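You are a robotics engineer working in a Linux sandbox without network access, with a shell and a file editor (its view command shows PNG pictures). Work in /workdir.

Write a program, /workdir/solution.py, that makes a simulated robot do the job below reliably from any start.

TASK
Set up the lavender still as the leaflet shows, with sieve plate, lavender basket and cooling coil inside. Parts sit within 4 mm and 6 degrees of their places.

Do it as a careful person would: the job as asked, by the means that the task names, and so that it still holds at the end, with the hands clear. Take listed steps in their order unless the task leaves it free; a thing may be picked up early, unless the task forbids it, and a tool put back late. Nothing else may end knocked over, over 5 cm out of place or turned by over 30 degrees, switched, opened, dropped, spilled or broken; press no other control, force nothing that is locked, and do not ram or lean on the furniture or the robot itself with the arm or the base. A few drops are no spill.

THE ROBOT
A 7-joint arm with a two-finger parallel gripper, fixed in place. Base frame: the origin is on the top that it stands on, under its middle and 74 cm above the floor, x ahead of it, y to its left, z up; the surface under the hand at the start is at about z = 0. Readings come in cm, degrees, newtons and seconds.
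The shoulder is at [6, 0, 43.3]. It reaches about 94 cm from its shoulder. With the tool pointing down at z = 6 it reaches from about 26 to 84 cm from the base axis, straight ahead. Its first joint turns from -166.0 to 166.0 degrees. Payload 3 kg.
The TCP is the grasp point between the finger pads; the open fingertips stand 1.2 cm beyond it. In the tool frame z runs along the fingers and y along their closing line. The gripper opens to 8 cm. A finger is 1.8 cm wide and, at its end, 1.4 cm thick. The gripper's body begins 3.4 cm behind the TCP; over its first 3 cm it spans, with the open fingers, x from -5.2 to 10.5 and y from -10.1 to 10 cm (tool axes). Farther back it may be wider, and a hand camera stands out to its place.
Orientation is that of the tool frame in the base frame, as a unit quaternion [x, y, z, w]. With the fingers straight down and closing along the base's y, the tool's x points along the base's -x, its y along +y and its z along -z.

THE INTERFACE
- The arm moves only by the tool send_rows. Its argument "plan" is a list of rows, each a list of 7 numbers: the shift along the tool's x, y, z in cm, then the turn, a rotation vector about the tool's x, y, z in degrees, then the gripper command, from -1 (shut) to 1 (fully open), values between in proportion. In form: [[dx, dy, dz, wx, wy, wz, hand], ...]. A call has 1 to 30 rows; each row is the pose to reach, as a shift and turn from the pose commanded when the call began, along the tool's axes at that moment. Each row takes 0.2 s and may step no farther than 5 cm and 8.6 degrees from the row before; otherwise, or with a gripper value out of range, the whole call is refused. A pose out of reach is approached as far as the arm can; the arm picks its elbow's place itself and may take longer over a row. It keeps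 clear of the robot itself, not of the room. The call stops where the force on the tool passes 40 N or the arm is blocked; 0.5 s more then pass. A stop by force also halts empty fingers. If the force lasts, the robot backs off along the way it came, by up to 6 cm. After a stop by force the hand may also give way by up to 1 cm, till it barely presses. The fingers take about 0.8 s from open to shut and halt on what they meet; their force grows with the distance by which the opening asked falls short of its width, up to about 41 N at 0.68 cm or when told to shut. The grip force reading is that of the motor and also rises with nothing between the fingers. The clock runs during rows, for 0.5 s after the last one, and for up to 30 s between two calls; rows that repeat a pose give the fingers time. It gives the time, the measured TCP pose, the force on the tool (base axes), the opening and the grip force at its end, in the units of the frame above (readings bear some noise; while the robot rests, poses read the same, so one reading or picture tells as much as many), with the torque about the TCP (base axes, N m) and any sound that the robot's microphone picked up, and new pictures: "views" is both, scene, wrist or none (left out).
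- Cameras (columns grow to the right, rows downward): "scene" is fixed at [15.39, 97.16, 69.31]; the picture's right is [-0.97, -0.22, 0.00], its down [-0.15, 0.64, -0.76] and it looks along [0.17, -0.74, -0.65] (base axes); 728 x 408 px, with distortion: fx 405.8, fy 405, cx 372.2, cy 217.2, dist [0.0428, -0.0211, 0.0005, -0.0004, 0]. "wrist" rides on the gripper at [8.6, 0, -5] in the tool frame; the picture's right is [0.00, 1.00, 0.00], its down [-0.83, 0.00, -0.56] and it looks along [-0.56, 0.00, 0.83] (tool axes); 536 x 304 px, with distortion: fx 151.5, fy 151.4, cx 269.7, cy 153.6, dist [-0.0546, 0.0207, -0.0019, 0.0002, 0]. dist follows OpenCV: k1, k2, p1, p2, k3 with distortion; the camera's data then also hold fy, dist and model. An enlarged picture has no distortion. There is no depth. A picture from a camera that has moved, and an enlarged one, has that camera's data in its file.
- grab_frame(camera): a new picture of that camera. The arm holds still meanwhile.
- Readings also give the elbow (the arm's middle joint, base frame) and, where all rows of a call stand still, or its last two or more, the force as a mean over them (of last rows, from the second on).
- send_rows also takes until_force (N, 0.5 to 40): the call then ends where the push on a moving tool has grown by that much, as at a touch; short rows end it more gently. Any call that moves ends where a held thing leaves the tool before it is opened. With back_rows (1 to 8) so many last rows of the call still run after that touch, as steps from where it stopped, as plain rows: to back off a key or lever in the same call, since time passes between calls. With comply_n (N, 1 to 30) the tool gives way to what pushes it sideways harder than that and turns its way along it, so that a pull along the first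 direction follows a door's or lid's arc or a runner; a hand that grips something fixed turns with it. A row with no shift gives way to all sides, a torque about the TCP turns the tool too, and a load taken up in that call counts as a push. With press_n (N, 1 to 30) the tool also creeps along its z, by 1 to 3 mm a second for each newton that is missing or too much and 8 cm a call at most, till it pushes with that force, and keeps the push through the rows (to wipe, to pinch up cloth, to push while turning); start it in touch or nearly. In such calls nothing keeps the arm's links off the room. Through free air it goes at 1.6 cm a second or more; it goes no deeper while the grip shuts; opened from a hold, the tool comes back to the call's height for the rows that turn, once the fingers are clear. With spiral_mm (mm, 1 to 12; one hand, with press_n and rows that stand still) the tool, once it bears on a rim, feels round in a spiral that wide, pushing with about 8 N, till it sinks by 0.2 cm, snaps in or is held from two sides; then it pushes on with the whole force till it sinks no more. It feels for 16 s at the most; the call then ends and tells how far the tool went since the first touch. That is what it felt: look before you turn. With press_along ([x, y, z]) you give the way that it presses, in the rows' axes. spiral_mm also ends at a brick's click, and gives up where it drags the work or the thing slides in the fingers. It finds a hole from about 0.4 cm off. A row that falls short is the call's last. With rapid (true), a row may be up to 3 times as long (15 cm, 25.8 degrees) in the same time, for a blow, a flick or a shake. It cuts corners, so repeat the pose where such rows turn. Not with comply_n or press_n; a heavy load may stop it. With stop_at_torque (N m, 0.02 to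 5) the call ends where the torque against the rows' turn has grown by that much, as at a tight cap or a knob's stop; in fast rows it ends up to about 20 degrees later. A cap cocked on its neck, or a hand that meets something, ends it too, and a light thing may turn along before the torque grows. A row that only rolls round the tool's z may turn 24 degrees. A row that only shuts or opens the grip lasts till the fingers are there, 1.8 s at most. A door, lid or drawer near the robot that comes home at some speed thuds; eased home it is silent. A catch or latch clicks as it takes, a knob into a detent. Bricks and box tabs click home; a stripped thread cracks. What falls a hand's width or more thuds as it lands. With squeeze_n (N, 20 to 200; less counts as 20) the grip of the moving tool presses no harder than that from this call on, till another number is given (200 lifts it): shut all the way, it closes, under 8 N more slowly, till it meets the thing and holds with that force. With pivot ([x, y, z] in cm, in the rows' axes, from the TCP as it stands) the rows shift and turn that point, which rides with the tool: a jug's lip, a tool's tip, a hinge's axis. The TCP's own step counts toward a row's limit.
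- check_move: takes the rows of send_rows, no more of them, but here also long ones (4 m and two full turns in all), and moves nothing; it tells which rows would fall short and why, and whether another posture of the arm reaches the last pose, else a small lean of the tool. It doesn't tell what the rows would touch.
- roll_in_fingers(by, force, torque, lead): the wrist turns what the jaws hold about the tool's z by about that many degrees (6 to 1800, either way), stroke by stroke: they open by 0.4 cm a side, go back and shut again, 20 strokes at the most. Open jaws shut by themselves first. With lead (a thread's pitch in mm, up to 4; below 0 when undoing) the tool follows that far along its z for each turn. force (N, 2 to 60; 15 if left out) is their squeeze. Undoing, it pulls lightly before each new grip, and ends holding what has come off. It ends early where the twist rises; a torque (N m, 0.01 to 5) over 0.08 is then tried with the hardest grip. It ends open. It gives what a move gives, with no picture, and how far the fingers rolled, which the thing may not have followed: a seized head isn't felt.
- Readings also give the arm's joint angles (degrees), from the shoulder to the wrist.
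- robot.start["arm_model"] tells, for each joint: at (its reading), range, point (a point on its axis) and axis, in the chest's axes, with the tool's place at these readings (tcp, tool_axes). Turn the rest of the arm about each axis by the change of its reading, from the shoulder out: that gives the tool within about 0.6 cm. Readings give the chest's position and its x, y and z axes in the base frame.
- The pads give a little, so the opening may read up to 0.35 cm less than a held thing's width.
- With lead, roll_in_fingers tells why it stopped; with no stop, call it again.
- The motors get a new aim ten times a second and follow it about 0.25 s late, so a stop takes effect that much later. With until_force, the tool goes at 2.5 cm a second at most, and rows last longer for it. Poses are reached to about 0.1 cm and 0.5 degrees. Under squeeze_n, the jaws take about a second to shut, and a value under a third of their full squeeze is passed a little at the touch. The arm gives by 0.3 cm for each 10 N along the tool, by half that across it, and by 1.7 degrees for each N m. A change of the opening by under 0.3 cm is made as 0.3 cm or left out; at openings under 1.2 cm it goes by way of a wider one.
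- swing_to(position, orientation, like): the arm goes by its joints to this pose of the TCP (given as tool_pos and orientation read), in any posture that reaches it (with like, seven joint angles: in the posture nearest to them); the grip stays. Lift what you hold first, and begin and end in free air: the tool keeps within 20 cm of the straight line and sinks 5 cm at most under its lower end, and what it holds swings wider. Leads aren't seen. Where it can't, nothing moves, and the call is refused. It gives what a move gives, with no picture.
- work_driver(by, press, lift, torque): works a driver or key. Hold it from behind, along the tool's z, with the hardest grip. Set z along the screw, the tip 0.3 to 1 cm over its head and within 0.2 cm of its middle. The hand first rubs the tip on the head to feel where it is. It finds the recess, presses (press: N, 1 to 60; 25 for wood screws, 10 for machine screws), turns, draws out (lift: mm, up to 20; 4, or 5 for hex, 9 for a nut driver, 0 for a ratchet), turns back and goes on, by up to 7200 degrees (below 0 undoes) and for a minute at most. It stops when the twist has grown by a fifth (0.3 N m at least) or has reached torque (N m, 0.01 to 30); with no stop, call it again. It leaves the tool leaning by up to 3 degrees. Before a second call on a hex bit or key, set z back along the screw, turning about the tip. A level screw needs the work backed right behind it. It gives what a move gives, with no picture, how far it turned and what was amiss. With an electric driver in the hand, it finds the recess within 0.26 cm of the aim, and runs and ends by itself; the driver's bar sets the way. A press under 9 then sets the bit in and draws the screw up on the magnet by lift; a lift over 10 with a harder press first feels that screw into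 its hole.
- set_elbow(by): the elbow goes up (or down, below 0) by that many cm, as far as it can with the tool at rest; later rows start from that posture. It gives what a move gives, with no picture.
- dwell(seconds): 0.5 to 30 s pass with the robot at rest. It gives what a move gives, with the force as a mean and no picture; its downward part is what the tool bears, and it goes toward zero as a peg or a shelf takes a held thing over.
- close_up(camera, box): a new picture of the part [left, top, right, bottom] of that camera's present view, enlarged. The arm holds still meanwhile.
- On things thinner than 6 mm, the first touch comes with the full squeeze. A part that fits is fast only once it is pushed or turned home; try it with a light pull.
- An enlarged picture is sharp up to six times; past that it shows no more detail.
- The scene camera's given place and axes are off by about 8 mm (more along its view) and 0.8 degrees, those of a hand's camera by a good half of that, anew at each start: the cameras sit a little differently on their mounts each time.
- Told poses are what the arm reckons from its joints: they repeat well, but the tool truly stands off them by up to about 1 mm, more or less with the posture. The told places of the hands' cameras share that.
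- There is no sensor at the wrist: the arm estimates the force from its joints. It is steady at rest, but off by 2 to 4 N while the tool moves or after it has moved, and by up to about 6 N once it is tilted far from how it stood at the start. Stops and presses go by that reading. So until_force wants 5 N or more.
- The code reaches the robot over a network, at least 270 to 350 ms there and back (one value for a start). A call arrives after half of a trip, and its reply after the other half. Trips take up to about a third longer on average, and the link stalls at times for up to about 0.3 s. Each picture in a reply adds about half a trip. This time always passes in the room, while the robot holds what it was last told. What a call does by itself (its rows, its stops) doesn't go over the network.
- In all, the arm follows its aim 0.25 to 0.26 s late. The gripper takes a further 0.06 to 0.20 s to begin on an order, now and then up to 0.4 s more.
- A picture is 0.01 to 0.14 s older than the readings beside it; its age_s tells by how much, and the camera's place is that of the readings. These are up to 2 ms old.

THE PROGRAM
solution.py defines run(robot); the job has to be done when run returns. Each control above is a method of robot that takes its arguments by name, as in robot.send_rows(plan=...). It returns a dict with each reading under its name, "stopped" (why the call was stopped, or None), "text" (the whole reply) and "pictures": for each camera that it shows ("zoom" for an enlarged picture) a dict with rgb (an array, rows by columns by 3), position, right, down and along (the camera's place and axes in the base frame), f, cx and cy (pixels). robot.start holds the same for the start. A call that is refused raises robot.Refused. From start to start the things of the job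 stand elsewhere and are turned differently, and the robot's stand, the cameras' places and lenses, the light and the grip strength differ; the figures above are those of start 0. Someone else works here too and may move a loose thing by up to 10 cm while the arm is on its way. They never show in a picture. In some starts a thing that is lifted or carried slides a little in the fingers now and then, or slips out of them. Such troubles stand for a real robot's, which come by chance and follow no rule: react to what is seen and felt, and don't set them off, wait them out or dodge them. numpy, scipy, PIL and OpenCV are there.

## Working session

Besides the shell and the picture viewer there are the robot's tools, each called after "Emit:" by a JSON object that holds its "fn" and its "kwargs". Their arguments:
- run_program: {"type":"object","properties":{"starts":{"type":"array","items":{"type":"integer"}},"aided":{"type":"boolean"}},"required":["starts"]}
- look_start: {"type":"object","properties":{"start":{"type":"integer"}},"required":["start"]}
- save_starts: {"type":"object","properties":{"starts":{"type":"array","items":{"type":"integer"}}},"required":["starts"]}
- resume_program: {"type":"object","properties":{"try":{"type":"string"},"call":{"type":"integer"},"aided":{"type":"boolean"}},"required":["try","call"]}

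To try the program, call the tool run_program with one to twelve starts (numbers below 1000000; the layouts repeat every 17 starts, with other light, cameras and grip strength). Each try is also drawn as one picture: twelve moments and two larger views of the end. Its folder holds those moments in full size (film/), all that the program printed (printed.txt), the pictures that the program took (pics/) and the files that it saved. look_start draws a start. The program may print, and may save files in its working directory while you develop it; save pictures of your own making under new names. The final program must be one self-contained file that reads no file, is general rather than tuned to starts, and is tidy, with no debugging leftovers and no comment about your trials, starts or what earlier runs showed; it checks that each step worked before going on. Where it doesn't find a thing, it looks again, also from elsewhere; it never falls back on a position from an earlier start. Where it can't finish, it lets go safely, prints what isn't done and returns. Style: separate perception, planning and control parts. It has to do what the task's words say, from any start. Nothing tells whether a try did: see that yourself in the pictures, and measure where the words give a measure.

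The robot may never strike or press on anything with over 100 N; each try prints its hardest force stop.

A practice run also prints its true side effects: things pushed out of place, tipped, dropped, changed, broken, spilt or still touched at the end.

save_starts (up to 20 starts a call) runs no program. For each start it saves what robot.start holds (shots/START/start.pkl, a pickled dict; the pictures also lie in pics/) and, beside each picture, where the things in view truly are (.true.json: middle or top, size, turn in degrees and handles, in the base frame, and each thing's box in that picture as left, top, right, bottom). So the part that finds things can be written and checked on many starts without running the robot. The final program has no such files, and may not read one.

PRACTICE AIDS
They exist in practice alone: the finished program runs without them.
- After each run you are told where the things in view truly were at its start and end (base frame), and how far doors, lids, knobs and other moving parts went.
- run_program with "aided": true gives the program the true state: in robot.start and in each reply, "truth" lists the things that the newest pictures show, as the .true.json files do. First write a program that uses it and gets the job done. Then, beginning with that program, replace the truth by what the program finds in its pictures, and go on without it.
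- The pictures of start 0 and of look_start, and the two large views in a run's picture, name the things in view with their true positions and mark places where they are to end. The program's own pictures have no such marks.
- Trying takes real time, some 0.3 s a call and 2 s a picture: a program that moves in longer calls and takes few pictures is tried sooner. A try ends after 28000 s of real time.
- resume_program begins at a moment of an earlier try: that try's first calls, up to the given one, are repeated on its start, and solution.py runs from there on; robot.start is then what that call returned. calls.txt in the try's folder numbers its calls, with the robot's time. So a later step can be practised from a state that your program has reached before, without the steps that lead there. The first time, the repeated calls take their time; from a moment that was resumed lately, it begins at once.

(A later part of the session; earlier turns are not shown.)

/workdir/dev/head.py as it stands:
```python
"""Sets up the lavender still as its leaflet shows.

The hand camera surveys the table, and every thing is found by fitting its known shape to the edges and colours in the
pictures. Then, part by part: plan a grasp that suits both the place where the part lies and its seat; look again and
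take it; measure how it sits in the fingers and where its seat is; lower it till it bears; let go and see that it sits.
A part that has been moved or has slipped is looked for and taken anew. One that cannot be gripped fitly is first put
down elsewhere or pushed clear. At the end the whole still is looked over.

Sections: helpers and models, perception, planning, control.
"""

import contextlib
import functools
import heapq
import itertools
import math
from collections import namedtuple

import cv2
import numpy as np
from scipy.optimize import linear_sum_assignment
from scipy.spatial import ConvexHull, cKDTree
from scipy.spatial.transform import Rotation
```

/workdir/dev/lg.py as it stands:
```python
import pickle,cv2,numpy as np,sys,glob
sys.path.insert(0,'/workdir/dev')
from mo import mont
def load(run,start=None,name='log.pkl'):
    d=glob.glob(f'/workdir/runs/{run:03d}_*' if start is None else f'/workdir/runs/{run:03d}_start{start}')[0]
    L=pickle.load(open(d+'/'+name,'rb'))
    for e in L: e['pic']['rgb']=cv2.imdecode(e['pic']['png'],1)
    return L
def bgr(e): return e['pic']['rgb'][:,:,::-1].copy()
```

```bash
cd /workdir && sed -n 180,235p runs/044_start216/log.txt; cat src/i_arm.py src/j_scout.py
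```

```text
 362  546s     refit tall cooler s0.54 err[0.07 0.07 0.  ] tilt 0.0/0
 365  548s     refit tall cooler s0.54 err[0.08 0.08 0.  ] tilt 0.0/0
 371  557s   held [34, 48, 48, 48] shift [-0.04 -0.09  0.07] [0. 0. 0.] err[0.06 0.09 0.09] tilt 0.3/0 toseat [ 12.66 -40.18  -5.5 ] 0.3 w5.73 F [-0.5, 2.6, -2.5]
 371  557s  insert tall cooler c0.9 [27.52 16.38 12.09] tilt 22 [ 39. -15.  -3. 164.   2.  53.   5.]
 375  565s     support small ring 53 err[-0.84 -0.44 -0.01] tilt 0.0/0 yaw-0.3
 375  565s   held [28, 55, 46, 42, 53] shift [0.14 0.01 0.18] [0. 0. 0.] err[0.14 0.1  0.06] tilt 0.1/0 toseat [0.02 0.05 3.47] 0.1 w5.73 F [0.3, 0.4, -0.6]
 380  571s     support small ring 48 err[-0.87 -0.45 -0.01] tilt 0.0/0 yaw-0.5
 380  571s   held [55, 56, 58, 58, 48] shift [0.14 0.01 0.18] [0. 0. 0.] err[0.1  0.07 0.03] tilt 0.2/0 toseat [ 0.01 -0.07  1.64] 0.2 w5.73 F [0.7, 0.5, 1.2]
 381  576s   stop send_rows stopped in row 13: touch;  [1.2, 1.9, 0.0] [27.41, 16.32, 21.34]
 382  576s   held [47, 50, 55, 55] shift [-0.01  0.01  0.26] [ 0. -0.  0.] err[ 0.08 -0.06  0.25] tilt 0.2/0 toseat [-0.11 -0.1   0.26] 0.2 w5.73 F [1.2, 1.9, 0.0]
 386  581s   left stayed/came [62, 16] open 7.00
 387  581s   sits [16, 61, 55] err[ 0.14  0.06 -0.01] tilt 0.0/0 rel [0.06 0.04 0.  ]
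 387  581s ===== cooling coil
 387  587s  NOPLAN 6s
 398  602s   EXAMINE cooling coil True 3 views best 49 [49.55 -0.2   2.33] err[0.15 0.1  0.03] tilt 86.3/86 1s
 398  609s  NUDGE (array([ 46.56, -12.63,   4.49]), array([2.51, 9.37, 0.  ]), 13.000000000000014) 7s
 401  615s   MOVED lavender plant from [ 63.44 -11.49   5.15] to [ 63.44 -11.     5.15]
 404  622s !! cooling coil: it had to be pushed to where the hand has room
 406  626s  FIND cooling coil
 413  635s   EXAMINE cooling coil True 3 views best 49 [53.03  1.83  2.21] err[0.13 0.13 0.01] tilt 85.4/85 1s
 413  641s  plan cooling coil c12.4(4.4 0.9) grasp [0.  0.  5.8] w 3.9 tilts 25 24 open 5.9 5.1 depth 0.0 0.0 7s
 417  648s     refit cooling coil s0.49 err[0.08 0.11 0.  ] tilt 85.1/85
 420  651s     refit cooling coil s0.53 err[0.1  0.14 0.03] tilt 85.1/85
 427  660s   held [37, 52, 53, 53] shift [ 0.06  0.1  -0.11] [-0.  0.  0.] err[ 0.11  0.15 -0.03] tilt 85.0/86 toseat [25.65 -5.44  0.07] 85.0 w3.94 F [0.4, -0.8, -1.2]
 427  660s  PARK cooling coil c0.6 [43.86 20.71  1.73] tilt 24 [ 26.  24.  -2. 141. -55.  29. -31.]
 429  662s   held [43, 51, 52, 49] shift [ 0.05  0.07 -0.15] [ 0.  0. -0.] err[ 0.05  0.1  -0.03] tilt 86.1/87  w3.94 F [1.4, -0.9, 0.2]
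 434  673s   stop send_rows stopped in row 4: the arm was blocked (forearm on something  [-0.1, -0.9, -0.2] [45.51, 15.15, 3.14]
 434  673s !! cooling coil: the hand's way is blocked
 437  678s   held [42, 54, 51, 51] shift [ 0.07  0.09 -0.12] [ 0.  0. -0.] err[ 0.12  0.09 -0.06] tilt 85.8/87 toseat [16.25  4.21  0.74] 85.8 w3.94 F [0.0, -1.6, -0.9]
 437  679s  PARK cooling coil c3.9 [41.14  8.93  1.73] tilt 24 [ 25.  26.  -2. 140. 130.  13.  27.]
 442  690s   held [18, 52, 52, 49] shift [-0.09 -0.06 -0.22] [ 0.  0. -0.] err[ 0.13  0.11 -0.06] tilt 86.2/87  w3.94 F [1.4, 1.6, -0.3]
 443  691s   GUESSES stand 14.0 [('0.19', [27.0, 26.0, 7.0])] 0s
 443  691s   FOLLOW stand False [27.72 25.34  6.7 ] err[ 0.12 -0.06  0.  ] tilt 0.1/0 yaw-0.4 0s
 449  698s   held [57, 58, 57, 55] shift [-0.09 -0.06 -0.22] [ 0.  0. -0.] err[ 0.13  0.02 -0.11] tilt 85.9/87  w3.94 F [-0.1, 1.3, 0.4]
 450  701s   stop send_rows stopped in row 9: touch; t [0.2, 1.9, 1.5] [44.98, 13.03, 2.21]
 451  702s   held [48, 54, 54, 52] shift [-0.09 -0.06 -0.22] [ 0.  0. -0.] err[ 0.06 -0.01 -0.07] tilt 85.7/85 toseat [13.55 -7.56 -8.87] 85.7 w3.94 F [0.2, 1.9, 1.5]
 455  707s   left stayed/came [59, 22] open 5.10
 455  707s !! cooling coil: it had to be put down tilted, and may have settled otherwise
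 455  707s  FIND cooling coil
 465  717s   EXAMINE cooling coil True 3 views best 43 [46.09 14.    2.17] err[ 0.19  0.1  -0.03] tilt 85.3/85 1s
 465  719s  plan cooling coil c5.7(0.6 3.0) grasp [ 0.    0.   13.28] w 2.15 tilts 27 60 open 4.15 3.3499999999999996 depth 0.0 11.6 2s
 468  724s   GUESSES parts board 14.0 [] 0s
 468  724s   FOLLOW parts board False [38.66 -7.02  2.9 ] - 0s
 469  724s     refit cooling coil s0.48 err[ 0.15  0.08 -0.06] tilt 86.7/85
 472  728s     refit cooling coil s0.47 err[ 0.17  0.07 -0.06] tilt 87.1/85
 479  742s   held [34, 34, 33, 36, 26] shift [0.2  0.08 0.04] [ 0.1 -2.5 -0.5] err[0.33 0.23 0.15] tilt 89.6/86 toseat [13.75 -7.47  5.31] 89.6 w2.11 F [0.5, 1.0, -1.4]
 479  742s  insert cooling coil c3.2 [27.64 16.46 10.49] tilt 63 [  21.   -5.    4.  138.   15.  106. -168.]
 483  752s     support tall cooler 0 err[ 0.34  0.06 -0.01] tilt 0.0/0
 483  752s   held [36, 37, 39, 39, 32] shift [0.2  0.08 0.04] [ 0.1 -2.5 -0.5] err[0.05 0.11 0.33] tilt 2.5/2 toseat [ 0.5   0.12 14.33] 2.5 w2.11 F [-2.6, 1.9, 0.3]
 489  759s     support tall cooler 0 err[ 0.34  0.06 -0.01] tilt 0.0/0
 489  759s   held [32, 35, 37, 38, 0] shift [0.18 0.13 0.05] [ 0.1 -2.5 -0.5] err[0.26 0.11 0.31] tilt 0.1/4 toseat [ 0.02  0.06 12.32] 0.1 w2.11 F [-0.9, 3.2, 1.4]
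 492  772s     support tall cooler 49 err[ 0.18  0.12 -0.01] tilt 0.0/0
 492  772s   held [31, 32, 34, 36, 49] shift [0.18 0.11 0.07] [ 0.1 -2.5 -0.5] err[0.11 0.09 0.33] tilt 0.5/3 toseat [ 0.33 -0.05  1.24] 0.5 w2.11 F [-0.1, 4.2, 0.8]
 494  784s     support tall cooler 51 err[ 0.08  0.05 -0.01] tilt 0.0/0
 494  784s   held [26, 32, 38, 38, 51] shift [0.13 0.09 0.07] [ 0.1 -4.8 -0.5] err[0.15 0.11 0.24] tilt 2.5/2 toseat [0.76 0.07 1.14] 2.5 w2.11 F [2.2, 3.2, 0.7]
 496  797s     support tall cooler 56 err[ 0.07  0.06 -0.01] tilt 0.0/0
# ======================================================================
# Control: the arm and the gripper
# ======================================================================

class Trouble(Exception):
    """A step did not go as planned."""


class Blocked(Trouble):
    """The hand cannot get where it was to go."""


class Lost(Trouble):
    """The part is not where it was thought to be."""


class Slipped(Lost):
    """The held part has left the fingers."""


class Arm:
    """Moves the robot and keeps its latest readings."""

    ROW_TIME, MOST_ROWS = 0.2, 30
    SHUT = 0.12  # at a smaller opening there is nothing between the fingers
    HOP = np.array([45, 40, 45, 45, 60, 45, 100])

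    def __init__(self, robot):
        self.robot, self.kinematics = robot, Kinematics(robot.start)
        self.asked, self.held_width = FULL_OPENING, None
        self.read(robot.start)

    def read(self, reply):
        self.tool = frame(reply["tool_pos"], Rotation.from_quat(reply["orientation"]).as_matrix())
        self.joints, self.opening = np.array(reply["joint angles"], float), float(reply["gripper_width"])
        if self.held_width is not None and (self.opening < self.held_width - min(0.6 * self.held_width, 1.2)
                                            or "left the tool" in str(reply["stopped"])):
            self.catch()
        return reply["stopped"]

    def catch(self):
        """After a slip, shut the fingers to learn whether they still hold some of the part."""
        self.held_width = None
        self.read(self.robot.send_rows(plan=self.rows_to(self.tool, 8), views="none"))
        if self.opening < self.SHUT:
            raise Slipped("it has left the fingers")
        self.held_width = self.opening
        raise Trouble("it has slid in the fingers")

    def rows_to(self, target, count):
        """Rows that lead straight from the measured pose to the target."""
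        steps = [between(np.eye(4), inverse(self.tool) @ target, (k + 1) / count) for k in range(count)]
        return [[*map(float, T[:3, 3]), *map(float, vector_of(T[:3, :3])), self.asked / 4 - 1] for T in steps]

    def slide(self, target, speed=2.5, touch=12.0):
        """Move in a straight line, in cm a second, till the push grows by `touch`. Tells whether the way was free."""
        while True:
            distance, angle = gap(self.tool, target)
            count = max(1, math.ceil(max(distance / speed, angle / (5 * speed)) / self.ROW_TIME))
            guard = {} if touch is None else {"until_force": touch}
            rows = self.rows_to(target, count)[:self.MOST_ROWS]
            if self.read(self.robot.send_rows(plan=rows, views="none", **guard)):
                return False
            left, askew = gap(self.tool, target)
            if count <= self.MOST_ROWS:
                return left < 0.6 and askew < 2.5
            if left + askew / 5 > distance + angle / 5 - speed:
                return False

    def can_slide(self, target):
        """Ask the robot whether it would get there in a straight line."""
        return "every row is in reach" in self.robot.check_move(plan=self.rows_to(target, 1))["text"]

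    def feel_in(self, force):
        """Bear down on a rim and feel round for the way in."""
        self.read(self.robot.send_rows(plan=self.rows_to(self.tool, 5), press_n=force, spiral_mm=4,
                                       press_along=(-self.tool[2, :3]).tolist(), views="none"))

    def swing(self, joints, halvings=2):
        """Go straight in the joints, in hops that the robot takes as they are."""
        hops = math.ceil(np.max(np.abs(joints - self.joints) / self.HOP) - 1e-6)
        for posture in np.linspace(self.joints, joints, max(hops, 1) + 1)[1:]:
            self.hop(posture, halvings)

    def hop(self, joints, halvings):
        tool = self.kinematics.tool(joints)
        try:
            reply = self.robot.swing_to(position=tool[:3, 3].tolist(), like=joints.tolist(),
                                        orientation=Rotation.from_matrix(tool[:3, :3]).as_quat().tolist())
        except self.robot.Refused as refusal:
            if not halvings:
                raise Blocked(f"a swing was refused: {refusal}") from None
            self.hop((self.joints + joints) / 2, halvings - 1)
            self.hop(joints, halvings - 1)
            return
        stopped = self.read(reply)
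        if stopped:
            raise Blocked(f"a swing was stopped: {stopped}")

    def fingers(self, opening, **options):
        self.asked = float(opening)
        self.read(self.robot.send_rows(plan=self.rows_to(self.tool, 1), views="none", **options))

    def open(self, opening):
        self.held_width = None
        if abs(opening - self.asked) > 0.05:
            self.fingers(opening)

    def release(self, opening, width):
        """Let go of something of this width. Fingers that halt short may press on a rim from within: ease them."""
        self.open(opening)
        if abs(self.opening - opening) > 0.15:
            self.fingers(max(min(opening, self.opening - 0.32), width + 0.25))

    def grip(self, width, squeeze):
        """Shut the fingers; tells whether they hold something of about this width."""
        self.fingers(0.0, squeeze_n=squeeze)
        if abs(self.opening - width) < 0.45:
            self.held_width = self.opening
        return self.held_width is not None


class Eyes:
    """Takes enlarged pictures with the hand camera."""

    SHARPNESS = 22.0  # pixels to a centimetre

    def __init__(self, robot, arm, optics):
        self.robot, self.arm, self.optics = robot, arm, optics
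        picture = robot.start["pictures"]["wrist"]
        self.lens = inverse(arm.tool) @ View(picture, optics, arm.tool, arm.opening).told
        self.matrix = np.array([[picture["f"], 0, picture["cx"]], [0, picture["fy"], picture["cy"]], [0, 0, 1.0]])
        self.distortion, self.size = np.array(picture["dist"], float), np.array(picture["rgb"].shape[1::-1])

    def tile(self, middle=(0.5, 0.5), zoom=1.0):
        """The piece of the picture round `middle`, which is given in shares of its width and height."""
        corner = np.clip(np.subtract(middle, 0.5 / zoom), 0, 1 - 1 / zoom)
        box = (np.array([corner, corner + 1 / zoom]) * self.size).round().astype(int).ravel().tolist()
        picture = self.robot.close_up(camera="wrist", box=box)["pictures"]["zoom"]
        return View(picture, self.optics, self.arm.tool, self.arm.opening)

    def on(self, points, margin=1.0):
        """A view that takes in the points with a margin."""
        seen = apply(inverse(self.arm.tool @ self.lens @ self.optics.mount), points)
        seen[:, 2] = np.maximum(seen[:, 2], np.maximum(np.abs(seen[:, 0]) / 2, np.abs(seen[:, 1]) / 1.2))
        pixels = cv2.projectPoints(seen, np.zeros(3), np.zeros(3), self.matrix, self.distortion)[0][:, 0]
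        scale = self.matrix[0, 0] / np.linalg.norm(seen.mean(axis=0))
        low, high = pixels.min(axis=0) - margin * scale, pixels.max(axis=0) + margin * scale
        low, high = np.clip([low, high], 0, self.size)
        nearest = self.matrix[0, 0] / np.linalg.norm(seen, axis=1).min()
        zoom = min(self.SHARPNESS / max(scale, nearest / 1.25), *(self.size / np.maximum(high - low, 1)))
        return self.tile((low + high) / 2 / self.size, np.clip(zoom, 1, 6))
# ======================================================================
# Control: getting about, and finding things
# ======================================================================

def corners_of(*things):
    return np.concatenate([apply(thing.pose, thing.kind.body.corners) for thing in things])


class Scout:
    """Takes the hand through free air, and keeps the scene up to date."""

    SURVEY_HEIGHT, SURVEY_RADIUS = 42.0, 45.0
    SWEEP = ((-18, (0.25, 0.55)), (18, (0.35,)))  # the hand's tilt and the tiles' heights, stop by stop

    def __init__(self, robot):
        self.arm, self.scene = Arm(robot), Scene(Optics())
        self.eyes = Eyes(robot, self.arm, self.scene.optics)
        self.failed = []  # tool poses that turned out to be blocked

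    def planner(self, *without):
        return Planner(self.arm.kinematics, self.scene.things(*without), self.scene.table, self.arm.joints, self.failed)

    def travel(self, joints, part=None, load=None):
        """Swing to a posture, with the part that is held and its points."""
        space = Space(self.arm.kinematics, self.scene.things(part))
        path = Router(space, self.arm.joints, self.arm.opening, load).path(joints)
        if path is None:
            raise Blocked("there is no free way for the arm")
        for posture in path:
            self.arm.swing(posture)

    def sweep(self, offset=0.0):
        """Views of the whole table from above."""
        arm, views = self.arm, []
        if arm.tool[2, 3] < self.SURVEY_HEIGHT and self.scene.stand.pose is None:
            arm.slide(moved(arm.tool, UP * (self.SURVEY_HEIGHT - arm.tool[2, 3])), 10, None)
        bearings = np.arange(-105, 96, 20)[::-1 if arm.tool[1, 3] > 0 else 1] + offset
        for bearing, (tilt, heights) in zip(bearings, itertools.cycle(self.SWEEP)):
            spot = arm.kinematics.shoulder * (1, 1, 0) + level(bearing) * self.SURVEY_RADIUS + UP * self.SURVEY_HEIGHT
            with contextlib.suppress(Blocked):
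                self.travel(arm.kinematics.best(tool_down(spot, bearing, tilt), arm.kinematics.strain))
                arm.open(FULL_OPENING)
                views += [self.eyes.tile((0.5, height), 2) for height in heights]
        return views

    def survey(self):
        """Find everything, sweeping the table anew if need be; then learn how the camera sits."""
        views = []
        for offset in (0, 10, -10):
            views += self.sweep(offset)
            self.scene.optics.balance(views)
            self.scene.survey(views)
            if not self.scene.missing() and self.scene.has(LEAFLET):
                break
        if self.scene.stand.pose is None:
            raise Trouble("the stand is not to be seen")
        self.calibrate(views)
        for thing in self.scene.things(self.scene.stand):
            if thing.kind is not WALL:
                self.scene.refit(views, thing)

    def calibrate(self, views):
        """Fit the camera's mount to these views and to closer ones of the stand; start afresh if that is moved."""
        scene, stand = self.scene, self.scene.stand
        for _ in range(3):
            before, views = stand.pose, views + self.views_round([stand], (30, 20, 30, 20))
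            scene.refresh(views[-1:], [stand])
            if STAND.alike(before, stand.pose, 2.0, 8):
                break
            views = []
        if views:
            scene.optics.calibrate(views, stand, scene.search(views, stand).screens)

    def views_round(self, things, distances, margin=1.0):
        """Views of some things from as many sides as there are distances, as far as the hand can get there."""
        views, middle = [], np.mean([thing.middle for thing in things], axis=0)
        for k, distance in enumerate(distances):
            yaw = heading(middle) + (k + 0.5) * 360 / len(distances) - 180
            planner = self.planner()
            lookouts = (planner.lookout(middle, distance + back, yaw + np.arange(-spread, spread + 1, 15))
                        for back, spread in ((0, 30), (0, 60), (8, 60), (18, 60)))
            joints = next((joints for joints in lookouts if joints is not None), None)
            if joints is not None:
                with contextlib.suppress(Blocked):
                    self.travel(joints)
                    self.arm.open(FULL_OPENING)
                    views.append(self.eyes.on(corners_of(*things), margin))
        return views

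    def find(self, part):
        """Look for a part where it should be, then round that place, then all over the table; tells if it is found."""
        scene = self.scene
        if part.pose is not None:
            if self.verify(part, part.pose):
                return True
            views = self.views_round([part], (38, 38, 38), 18.0)
            scene.refresh(views, scene.loose_near(part, 25.0))
            if self.confirm(part, scene.guesses(views, part, part.middle, 25.0)):
                return True
        for offset in (10, -10):
            part.pose = None
            if self.confirm(part, scene.guesses(self.sweep(offset), part, np.zeros(3), 88.0)):
                return True
        return False

    def confirm(self, part, guesses):
        """Look at the likeliest guesses in turn, till the part is seen at one of them."""
        return any(self.verify(part, guess.pose) for guess in guesses[:4] if guess.score > 0.1)

    def verify(self, part, pose):
        """Look closely at a place; tells whether the part is seen there."""
        before, part.pose = part.pose, pose
        if self.scene.examine(self.views_round([part], (23, 23, 23), 5.0), part):
            return True
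        part.pose = before
        return False

    def inspect(self):
        """Look the still over from the top down, and go after any part that has left its seat."""
        scene, seated = self.scene, [part for part in self.scene.parts if part.seated]
        views = self.views_round(seated, (34, 34, 34), 2.0) if seated else []
        for part in reversed(seated):
            in_view = scene.search(views, part).share_in_view(part.kind, part.pose) > 0.6
            if in_view and not scene.bears(part) and not scene.sits(views, part):
                self.find(part)
```

```bash
cd /workdir && cat src/b_kin.py && cat dev/rp.py && ls runs/044_start216 runs/044_start216/film && ls dev
```

```text
# ======================================================================
# The arm's kinematics
# ======================================================================

class Kinematics:
    """Forward and inverse kinematics of the seven joints, in the angles that the robot reads out."""

    UPPER_ARM, ELBOW_OFFSET, FOREARM, WRIST_OFFSET, WRIST_TO_TCP = 31.6, 8.25, 38.4, 8.8, 20.7

    def __init__(self, start):
        model = start["arm_model"]
        self.shoulder = np.array(model["point"][0]) + np.array(start["chest position"])
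        self.low, self.high = np.array(model["range"], float).T

    def frames(self, joints):
        """The frames after each joint and the tool's frame: [..., 8, 4, 4]."""
        joints = np.radians(np.asarray(joints, float))
        offsets = ((0, 0, 0), (0, 0, 0), (0, 0, self.UPPER_ARM), (self.ELBOW_OFFSET, 0, 0),
                   (-self.ELBOW_OFFSET, 0, self.FOREARM), (0, 0, 0), (-self.WRIST_OFFSET, 0, 0))
        T = frame(self.shoulder)
        result = []
        for k, offset in enumerate(offsets):
            link = np.broadcast_to(frame(offset), joints.shape[:-1] + (4, 4)).copy()
            i, j = (2, 0) if k % 2 else (0, 1)  # the joints turn about z and y by turns
            link[..., i, i] = link[..., j, j] = np.cos(joints[..., k])
            link[..., j, i] = np.sin(joints[..., k])
            link[..., i, j] = -link[..., j, i]
            T = T @ link
            result.append(T)
        result.append(T @ shift(z=self.WRIST_TO_TCP))
        return np.stack(result, axis=-3)

    def tool(self, joints):
        return self.frames(joints)[..., 7, :, :]

    def solutions(self, poses, last):
        """Four solutions for each tool pose and angle of the last joint, [poses, 4 * angles, 7]; NaN where none is."""
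        x, y, z, tcp = np.repeat(np.asarray(poses)[:, :3], len(last), axis=0).transpose(2, 0, 1)
        q7 = np.radians(np.tile(last, len(poses)))
        x6 = np.cos(q7)[:, None] * x - np.sin(q7)[:, None] * y
        y6 = np.cross(z, x6)
        wrist = tcp - self.WRIST_TO_TCP * z + self.WRIST_OFFSET * x6 - self.shoulder
        span = np.linalg.norm(wrist, axis=1)
        a, upper, fore = self.ELBOW_OFFSET, self.UPPER_ARM, self.FOREARM
        l1, l2 = math.hypot(a, upper), math.hypot(a, fore)
        with np.errstate(invalid="ignore"):
            q4 = np.arccos((span ** 2 - l1 ** 2 - l2 ** 2) / (2 * l1 * l2)) + math.atan2(a, upper) + math.atan2(a, fore)
            along = fore + upper * np.cos(q4) + a * np.sin(q4)
            across = -a - upper * np.sin(q4) + a * np.cos(q4)
            wz, wx = np.sum(wrist * z, axis=1), np.sum(wrist * x6, axis=1)
            spread = np.arccos(along / np.hypot(wz, wx))
        found = []
        for side in (1, -1):
            q6 = np.arctan2(-wx, wz) + side * spread
            z5 = np.cos(q6)[:, None] * z - np.sin(q6)[:, None] * x6
            x4 = (wrist - along[:, None] * z5) / across[:, None]
            y4 = np.cross(z5, x4)
            q5 = np.arctan2(-np.sum(y6 * x4, axis=1), np.sum(y6 * y4, axis=1))
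            z3 = np.cos(q4)[:, None] * z5 - np.sin(q4)[:, None] * x4
            for lean in (1, -1):
                q1 = np.arctan2(lean * z3[:, 1], lean * z3[:, 0])
                q2 = lean * np.arccos(np.clip(z3[:, 2], -1, 1))
                y2 = np.stack([-np.sin(q1), np.cos(q1), 0 * q1], axis=1)
                q3 = np.arctan2(-np.sum(y4 * np.cross(y2, z3), axis=1), np.sum(y4 * y2, axis=1))
                found.append(np.stack([q1, q2, q3, q4, q5, q6, q7], axis=1).reshape(len(poses), -1, 7))
        q = np.degrees(np.concatenate(found, axis=1))
        q[..., 5] = wrap(q[..., 5] - 73) + 73
        return q

    def postures(self, T, last=None):
        """The postures that reach the tool pose T, at these angles of the last joint or all along its range."""
        q = self.solutions([T], np.arange(self.low[6], self.high[6], 2.0) if last is None else last)[0]
        return q[self.margin(q) >= 0]

    def least_costs(self, poses, cost):
        """For each pose, roughly the least `cost(postures)`; infinite where it is out of reach."""
        q = self.solutions(poses, np.arange(self.low[6], self.high[6], 4.0))
        with np.errstate(invalid="ignore"):
            untwist = q[..., 2] * np.clip(1.3 - np.abs(q[..., 1]) / 12, 0, 1)
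            q[..., 0], q[..., 2] = wrap(q[..., 0] + untwist), q[..., 2] - untwist
            return np.where(self.margin(q) >= 0, cost(q), np.inf).min(axis=1)

    def best(self, T, cost):
        """The posture at T for which `cost(postures)` is least, or None."""
        found = self.postures(T)
        if not len(found):
            return None
        seeds = found[np.argsort(cost(found))[:3], 6]
        upright = found[np.argmin(np.abs(found[:, 1])), 6]
        found = self.postures(T, np.add.outer([*seeds, upright], np.linspace(-2, 2, 21)).ravel())
        return found[np.argmin(cost(found))]

    def nearest(self, T, joints, leeway=12):
        """The easiest posture at T that keeps within about `leeway` of these joint angles, or None."""
        return self.best(T, lambda q: self.strain(q) + np.sum(((q - joints) / leeway) ** 2, axis=-1))

    def strain(self, joints):
        """A cost for twisted postures and for joints near their ends."""
        slack = np.minimum(joints - self.low, self.high - joints)
        tight = np.maximum(1 - slack / (25, 20, 25, 12, 25, 20, 20), 0)
        return 6 * np.sum(tight ** 2, axis=-1) + (joints[..., 2] / 45) ** 2 + (joints[..., 4] / 110) ** 2

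    def margin(self, joints):
        """How far the joint nearest to one of its ends is from it."""
        return np.minimum(joints - self.low, self.high - joints).min(axis=-1)


"""helpers: views from the pics of a plain run"""
from vv import *
def plain(d,o,opening=lambda n:8.0):
    d='/workdir/runs/'+d+'/pics/'; out={}
    j=json.load(open(d+'000_wrist.json')); 
    def told(j):
        u,_,v=np.linalg.svd(np.array([j['right'],j['down'],j['along']],float).T); return frame(j['position'],u@v)
    S=pickle.load(open('/workdir/shots/0/start.pkl','rb')); T0=frame(S['tool_pos'],Rotation.from_quat(S['orientation']).as_matrix())
    lens=inverse(T0)@told(S['pictures']['wrist'])
    class L(dict):
        def __missing__(s,n):
            j=json.load(open(d+'%03d_zoom.json'%n)); j['rgb']=cv2.imread(d+'%03d_zoom.png'%n)[:,:,::-1].copy()
            s[n]=View(j,o,told(j)@inverse(lens),opening(n)); return s[n]
    V=L(); V.ns=sorted(int(f[:3]) for f in os.listdir(d) if f.endswith('zoom.png')); return V
runs/044_start216:
calls.txt
film
film.png
log.txt
pics
printed.txt
solution.py
state_blue_flask.pkl
state_boiler.pkl
state_cooling_coil.pkl
state_funnel.pkl
state_large_ring.pkl
state_lavender_basket.pkl
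state_onion_dome.pkl
state_short_column.pkl
state_sieve_plate.pkl
state_small_ring.pkl
state_spirit_burner.pkl
state_swan_neck.pkl
state_tall_cooler.pkl
state_thermometer.pkl
views.pkl

runs/044_start216/film:
00_0s.png
01_35s.png
02_84s.png
03_129s.png
04_182s.png
05_230s.png
06_319s.png
07_396s.png
08_546s.png
09_774s.png
10_861s.png
11_994s.png
bk.py
c1.pkl
c1.py
cfg.py
common.py
d1.py
d2.pkl
d2.py
d3.py
e1.py
e2.py
e3.py
e4.py
e5.py
e6.py
e7.py
e8.py
e9.py
ed.py
ex.py
f1.pkl
f1.py
f2.pkl
f2.py
f3.py
f4.py
fi.py
final_a.py
final_b.py
finds
fl.py
fp.pkl
fp.py
fp2.py
fpr.py
gl.py
gl2.py
h.txt
head.py
hv.py
ih.py
ih2.py
ih3.py
kk.py
leafviews.pkl
lg.py
lk.py
m0.py
mo.py
mos.py
mounts.pkl
mounts2.pkl
n1.py
n2.py
n3.py
n4.py
op.py
p1.py
p2.py
p3.py
p4.py
p5.py
p6.py
pc.py
r1.py
r2.py
r3.py
r4.py
r5.py
r6.py
r7.py
rect.py
rp.py
s1.py
s2.py
s3.py
s4.py
seats.py
shapefit.py
sl.py
sol_run28.py
src_ctx10
src_ctx11
src_ctx12
src_ctx13
src_ctx5
src_ctx6
src_ctx9
src_run25
state212.pkl
sum.sh
sv.py
sv2.py
sv3.py
sv3a.txt
sv3b.txt
sv4.py
sv5.py
sv6.py
t.py
t1.py
t2.py
t3.py
t4.py
tc.py
top.py
var.py
vv.py
w.py
w0.pkl
w1.pkl
w10.pkl
w11.pkl
w12.pkl
w13.pkl
w14.pkl
w15.pkl
w16.pkl
w2.pkl
w212.pkl
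w216.pkl
w3.pkl
w4.pkl
w5.pkl
w6.pkl
w7.pkl
w8.pkl
w9.pkl
worlds.py
x_low.py
xlib.py
xlib2.py
```

```bash
cd /workdir && grep -rn "arm was blocked" runs/*/log.txt runs/*/printed.txt | cut -c1-220 | head -30
```

```text
runs/031_start121/log.txt:225: 534  922s   stop send_rows stopped in row 14: the arm was blocked (forearm on something [1.4, 0.4, 0.5] [44.44, 29.35, 7.96]
runs/031_start121/log.txt:229: 542  983s   stop send_rows stopped in row 16: the arm was blocked (forearm on something [-0.1, 0.8, 0.8] [44.3, 29.7, 7.24]
runs/031_start125/log.txt:238: 569  941s   stop send_rows stopped in row 18: the arm was blocked (arm near the robot's [-0.8, 0.1, 1.3] [27.95, -0.91, 16.17]
runs/031_start125/log.txt:330: 774 1404s   stop send_rows stopped in row 21: the arm was blocked (forearm on something [2.3, 1.3, 0.4] [42.68, 10.82, 6.91]
runs/033_start161/log.txt:176: 348  706s   stop send_rows stopped in row 14: the arm was blocked; the commanded pose i [1.2, 0.5, 0.4] [39.24, -23.35, 7.98]
runs/034_start165/log.txt:197: 434  832s   stop send_rows stopped in row 2: the arm was blocked (forearm on something  [0.1, 0.4, 1.1] [45.74, 15.24, 4.83]
runs/044_start216/log.txt:206: 434  673s   stop send_rows stopped in row 4: the arm was blocked (forearm on something  [-0.1, -0.9, -0.2] [45.51, 15.15, 3.14]
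```

```bash
cd /workdir && cat dev/vv.py | head -60; cat dev/common.py; sed -n 215,232p runs/031_start121/log.txt | cut -c1-200; sed -n 190,200p runs/034_start165/log.txt | cut -c1-200;  sed -n 322,332p runs/031_start125/log.txt | cut -c1-200
```

```text
from worlds import *
KINDS['wall']=WALL
def views_of(run,start=''):
    d=glob.glob(f'/workdir/runs/{run:03d}_start{start}*')[0]; return pickle.load(open(d+'/views.pkl','rb'))
def view_of(e,o=None):
    if o is None: o=Optics(); o.mount,o.gain=e['mount'],e['gain']
    T=e['told']; pic=dict(rgb=cv2.imdecode(e['png'],1),right=T[:3,0],down=T[:3,1],along=T[:3,2],position=T[:3,3],f=e['f'],cx=e['centre'][0],cy=e['centre'][1])
    return View(pic,o,e['tool'],e['opening'])
def scene_of(snap,o=None):
    sc=Scene(o or Optics())
    for n,p,*seated in snap:
        if n in sc.named: sc.named[n].pose=p; sc.named[n].seated=bool(seated and seated[0])
        else: sc.others.append(Thing(KINDS[n],p))
    return sc
def draw(e,names,key='after',s=2):
    v=view_of(e); sc=scene_of(e[key]); outs=[]
    for t in sc.things():
        if any(n in t.name for n in names) and v.shows(t.middle,t.kind.body.reach):
            outs.append(Outline(v,v.camera,t.kind.body,t.pose,screens_before(v,t.middle,t.kind.body.reach,sc.search([v],t).screens)).match(2))
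    return overlay(v,outs,s)
if __name__=='__main__':
    run,start=(sys.argv[1].split(':')+[''])[:2]; V={e['n']:e for e in views_of(int(run),start)}
    ns=[int(x) for x in sys.argv[3:]]; names=sys.argv[2].split(',')
    mont([draw(V[n],names) for n in ns],2 if len(ns)>1 else 1,'/workdir/v/a.png',1 if len(ns)<2 else 0.62,ns)
import os,sys,pickle,time,json; sys.path.insert(0,'/workdir/dev')
exec(open('/workdir/dev/head.py').read())
for _f in sorted(f[:-3] for f in os.listdir('/workdir/src')): exec(open(f'/workdir/src/{_f}.py').read())
from lg import load,bgr,mont
np.set_printoptions(precision=2,suppress=True,linewidth=170)
def overlay(view,outs,s=2,crop=True):
    im=cv2.resize(view.rgb[:,:,::-1],None,fx=s,fy=s,interpolation=cv2.INTER_CUBIC)
    for o in outs:
        for p,k in zip(o.pixels,o.support()):
            x,y=((p+.5)*s-.5).round().astype(int); im[max(y-(s>1),0):y+1,max(x-(s>1),0):x+1]=(0,255,0) if k>.3 else (255,0,255)
    return im
class Opt:
    def __init__(s): s.mount=np.eye(4); s.gain=np.ones(3)
def mkview(e,o=None): return View(e['pic'],o or Opt(),frame(e['p'],e['R']),e['w'])
def truthof(L):
    T={}
    for e in L:
        for t in e['truth'] or []: T.setdefault(t['name'],t)
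    return T
 501  803s     refit funnel s0.71 err[-0.09  0.06  0.09] tilt 62.2/62
 501  818s  plan funnel c23.5(4.5 8.9) grasp [0.   0.   3.76] w 4.0 tilts 16 16 open 5.0 5.2 depth 0.0 0.0 15s
 504  823s     refit funnel s0.71 err[-0.1   0.04  0.13] tilt 62.3/62
 507  827s     refit funnel s0.68 err[-0.13  0.04  0.11] tilt 62.6/62
 517  846s !! TOPPLE funnel 80 [46.74 24.57  2.52]
 518  847s !! funnel: toppled
 519  848s  FIND funnel
 528  870s   EXAMINE funnel True 3 views best 76 [45.04 28.56  1.55] err[-0.06 -0.04  0.15] tilt 61.9/62 14s
 528  906s  plan funnel c9.6(1.9 6.0) grasp [0.   0.   2.97] w 4.0 tilts 22 40 open 6.0 5.2 depth 0.0 2.0 36s
 532  919s     refit funnel s0.68 err[-0.14  0.03  0.16] tilt 62.1/62
 534  922s   stop send_rows stopped in row 14: the arm was blocked (forearm on something [1.4, 0.4, 0.5] [44.44, 29.35, 7.96]
 534  922s !! funnel: the hand's way is blocked
 535  962s  plan funnel c9.7(3.4 1.9) grasp [0.   0.   3.38] w 4.0 tilts 5 60 open 6.0 5.2 depth 0.0 0.0 36s
 540  979s     refit funnel s0.65 err[-0.1  -0.01  0.15] tilt 62.5/62
 542  983s   stop send_rows stopped in row 16: the arm was blocked (forearm on something [-0.1, 0.8, 0.8] [44.3, 29.7, 7.24]
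 542  983s !! funnel: the hand's way is blocked
 543 1015s  plan funnel c11.8(1.0 8.8) grasp [0.   0.   3.01] w 4.0 tilts 13 12 open 6.0 5.2 depth 0.0 0.0 28s
 548 1028s     refit funnel s0.63 err[-0.08 -0.05  0.13] tilt 66.3/62
 413  795s   EXAMINE cooling coil True 3 views best 48 [51.83  1.87  2.23] err[-0.07  0.07  0.03] tilt 85.1/85 4s
 413  805s  plan cooling coil c9.2(1.5 0.6) grasp [0.  0.  5.8] w 3.9 tilts 25 24 open 5.9 5.1 depth 0.0 0.0 11s
 417  810s     refit cooling coil s0.53 err[-0.08  0.03  0.  ] tilt 84.4/85
 420  813s     refit cooling coil s0.54 err[-0.1   0.05  0.01] tilt 84.7/85
 427  820s   held [47, 53, 51, 50] shift [ 0. -0.  0.] [ 0.  0. -0.] err[0.05 0.02 0.02] tilt 84.9/86 toseat [25.09 -7.74 -0.41] 84.9 w3.91 F [ 0.2  0.8 -1.8]
 427  820s  PARK cooling coil c0.5 [43.86 20.71  1.73] tilt 24 [ 29.  24.  -5. 142. -53.  27. -32.]
 429  822s   held [42, 52, 50, 51] shift [ 0.12 -0.06 -0.16] [-0.  0.  0.] err[-0.1   0.05 -0.15] tilt 86.0/87  w3.91 F [ 0.6  0.  -1.9]
 434  832s   stop send_rows stopped in row 2: the arm was blocked (forearm on something  [0.1, 0.4, 1.1] [45.74, 15.24, 4.83]
 434  832s !! cooling coil: the hand's way is blocked
 436  836s   held [51, 54, 51, 51] shift [ 0.12 -0.06 -0.16] [-0.  0.  0.] err[-0.12  0.05 -0.13] tilt 85.9/87 toseat [16.36  4.34  0.77] 85.9 w3.91 F [ 0.2 -1.7 -1.4]
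 436  837s  PARK cooling coil c3.3 [41.14  8.93  1.73] tilt 24 [ 29.  26.  -5. 141. 129.  14.  30.]
 743 1359s     refit cooling coil s0.49 err[-0.05  0.02 -0.09] tilt 85.9/86
 746 1362s     refit cooling coil s0.45 err[-0.1  -0.04 -0.12] tilt 87.0/86
 757 1382s !! TOPPLE cooling coil 80 [55.05  6.09  2.25]
 758 1383s !! cooling coil: toppled
 759 1385s  FIND cooling coil
 768 1394s   EXAMINE cooling coil True 3 views best 62 [47.7   7.63  2.17] err[-0.    0.03 -0.03] tilt 86.2/86 1s
 768 1396s  plan cooling coil c5.5(0.3 2.1) grasp [ 0.    0.   13.15] w 2.15 tilts 11 90 open 4.15 3.3499999999999996 depth 0.0 11.6 2s
 772 1400s     refit cooling coil s0.46 err[-0.07  0.02 -0.01] tilt 87.4/86
 774 1404s   stop send_rows stopped in row 21: the arm was blocked (forearm on something [2.3, 1.3, 0.4] [42.68, 10.82, 6.91]
 774 1404s !! cooling coil: the hand's way is blocked
 775 1410s  plan cooling coil c6.2(1.1 2.5) grasp [ 0.    0.   13.18] w 2.15 tilts 16 75 open 4.15 3.3499999999999996 depth 0.0 11.6 5s
```

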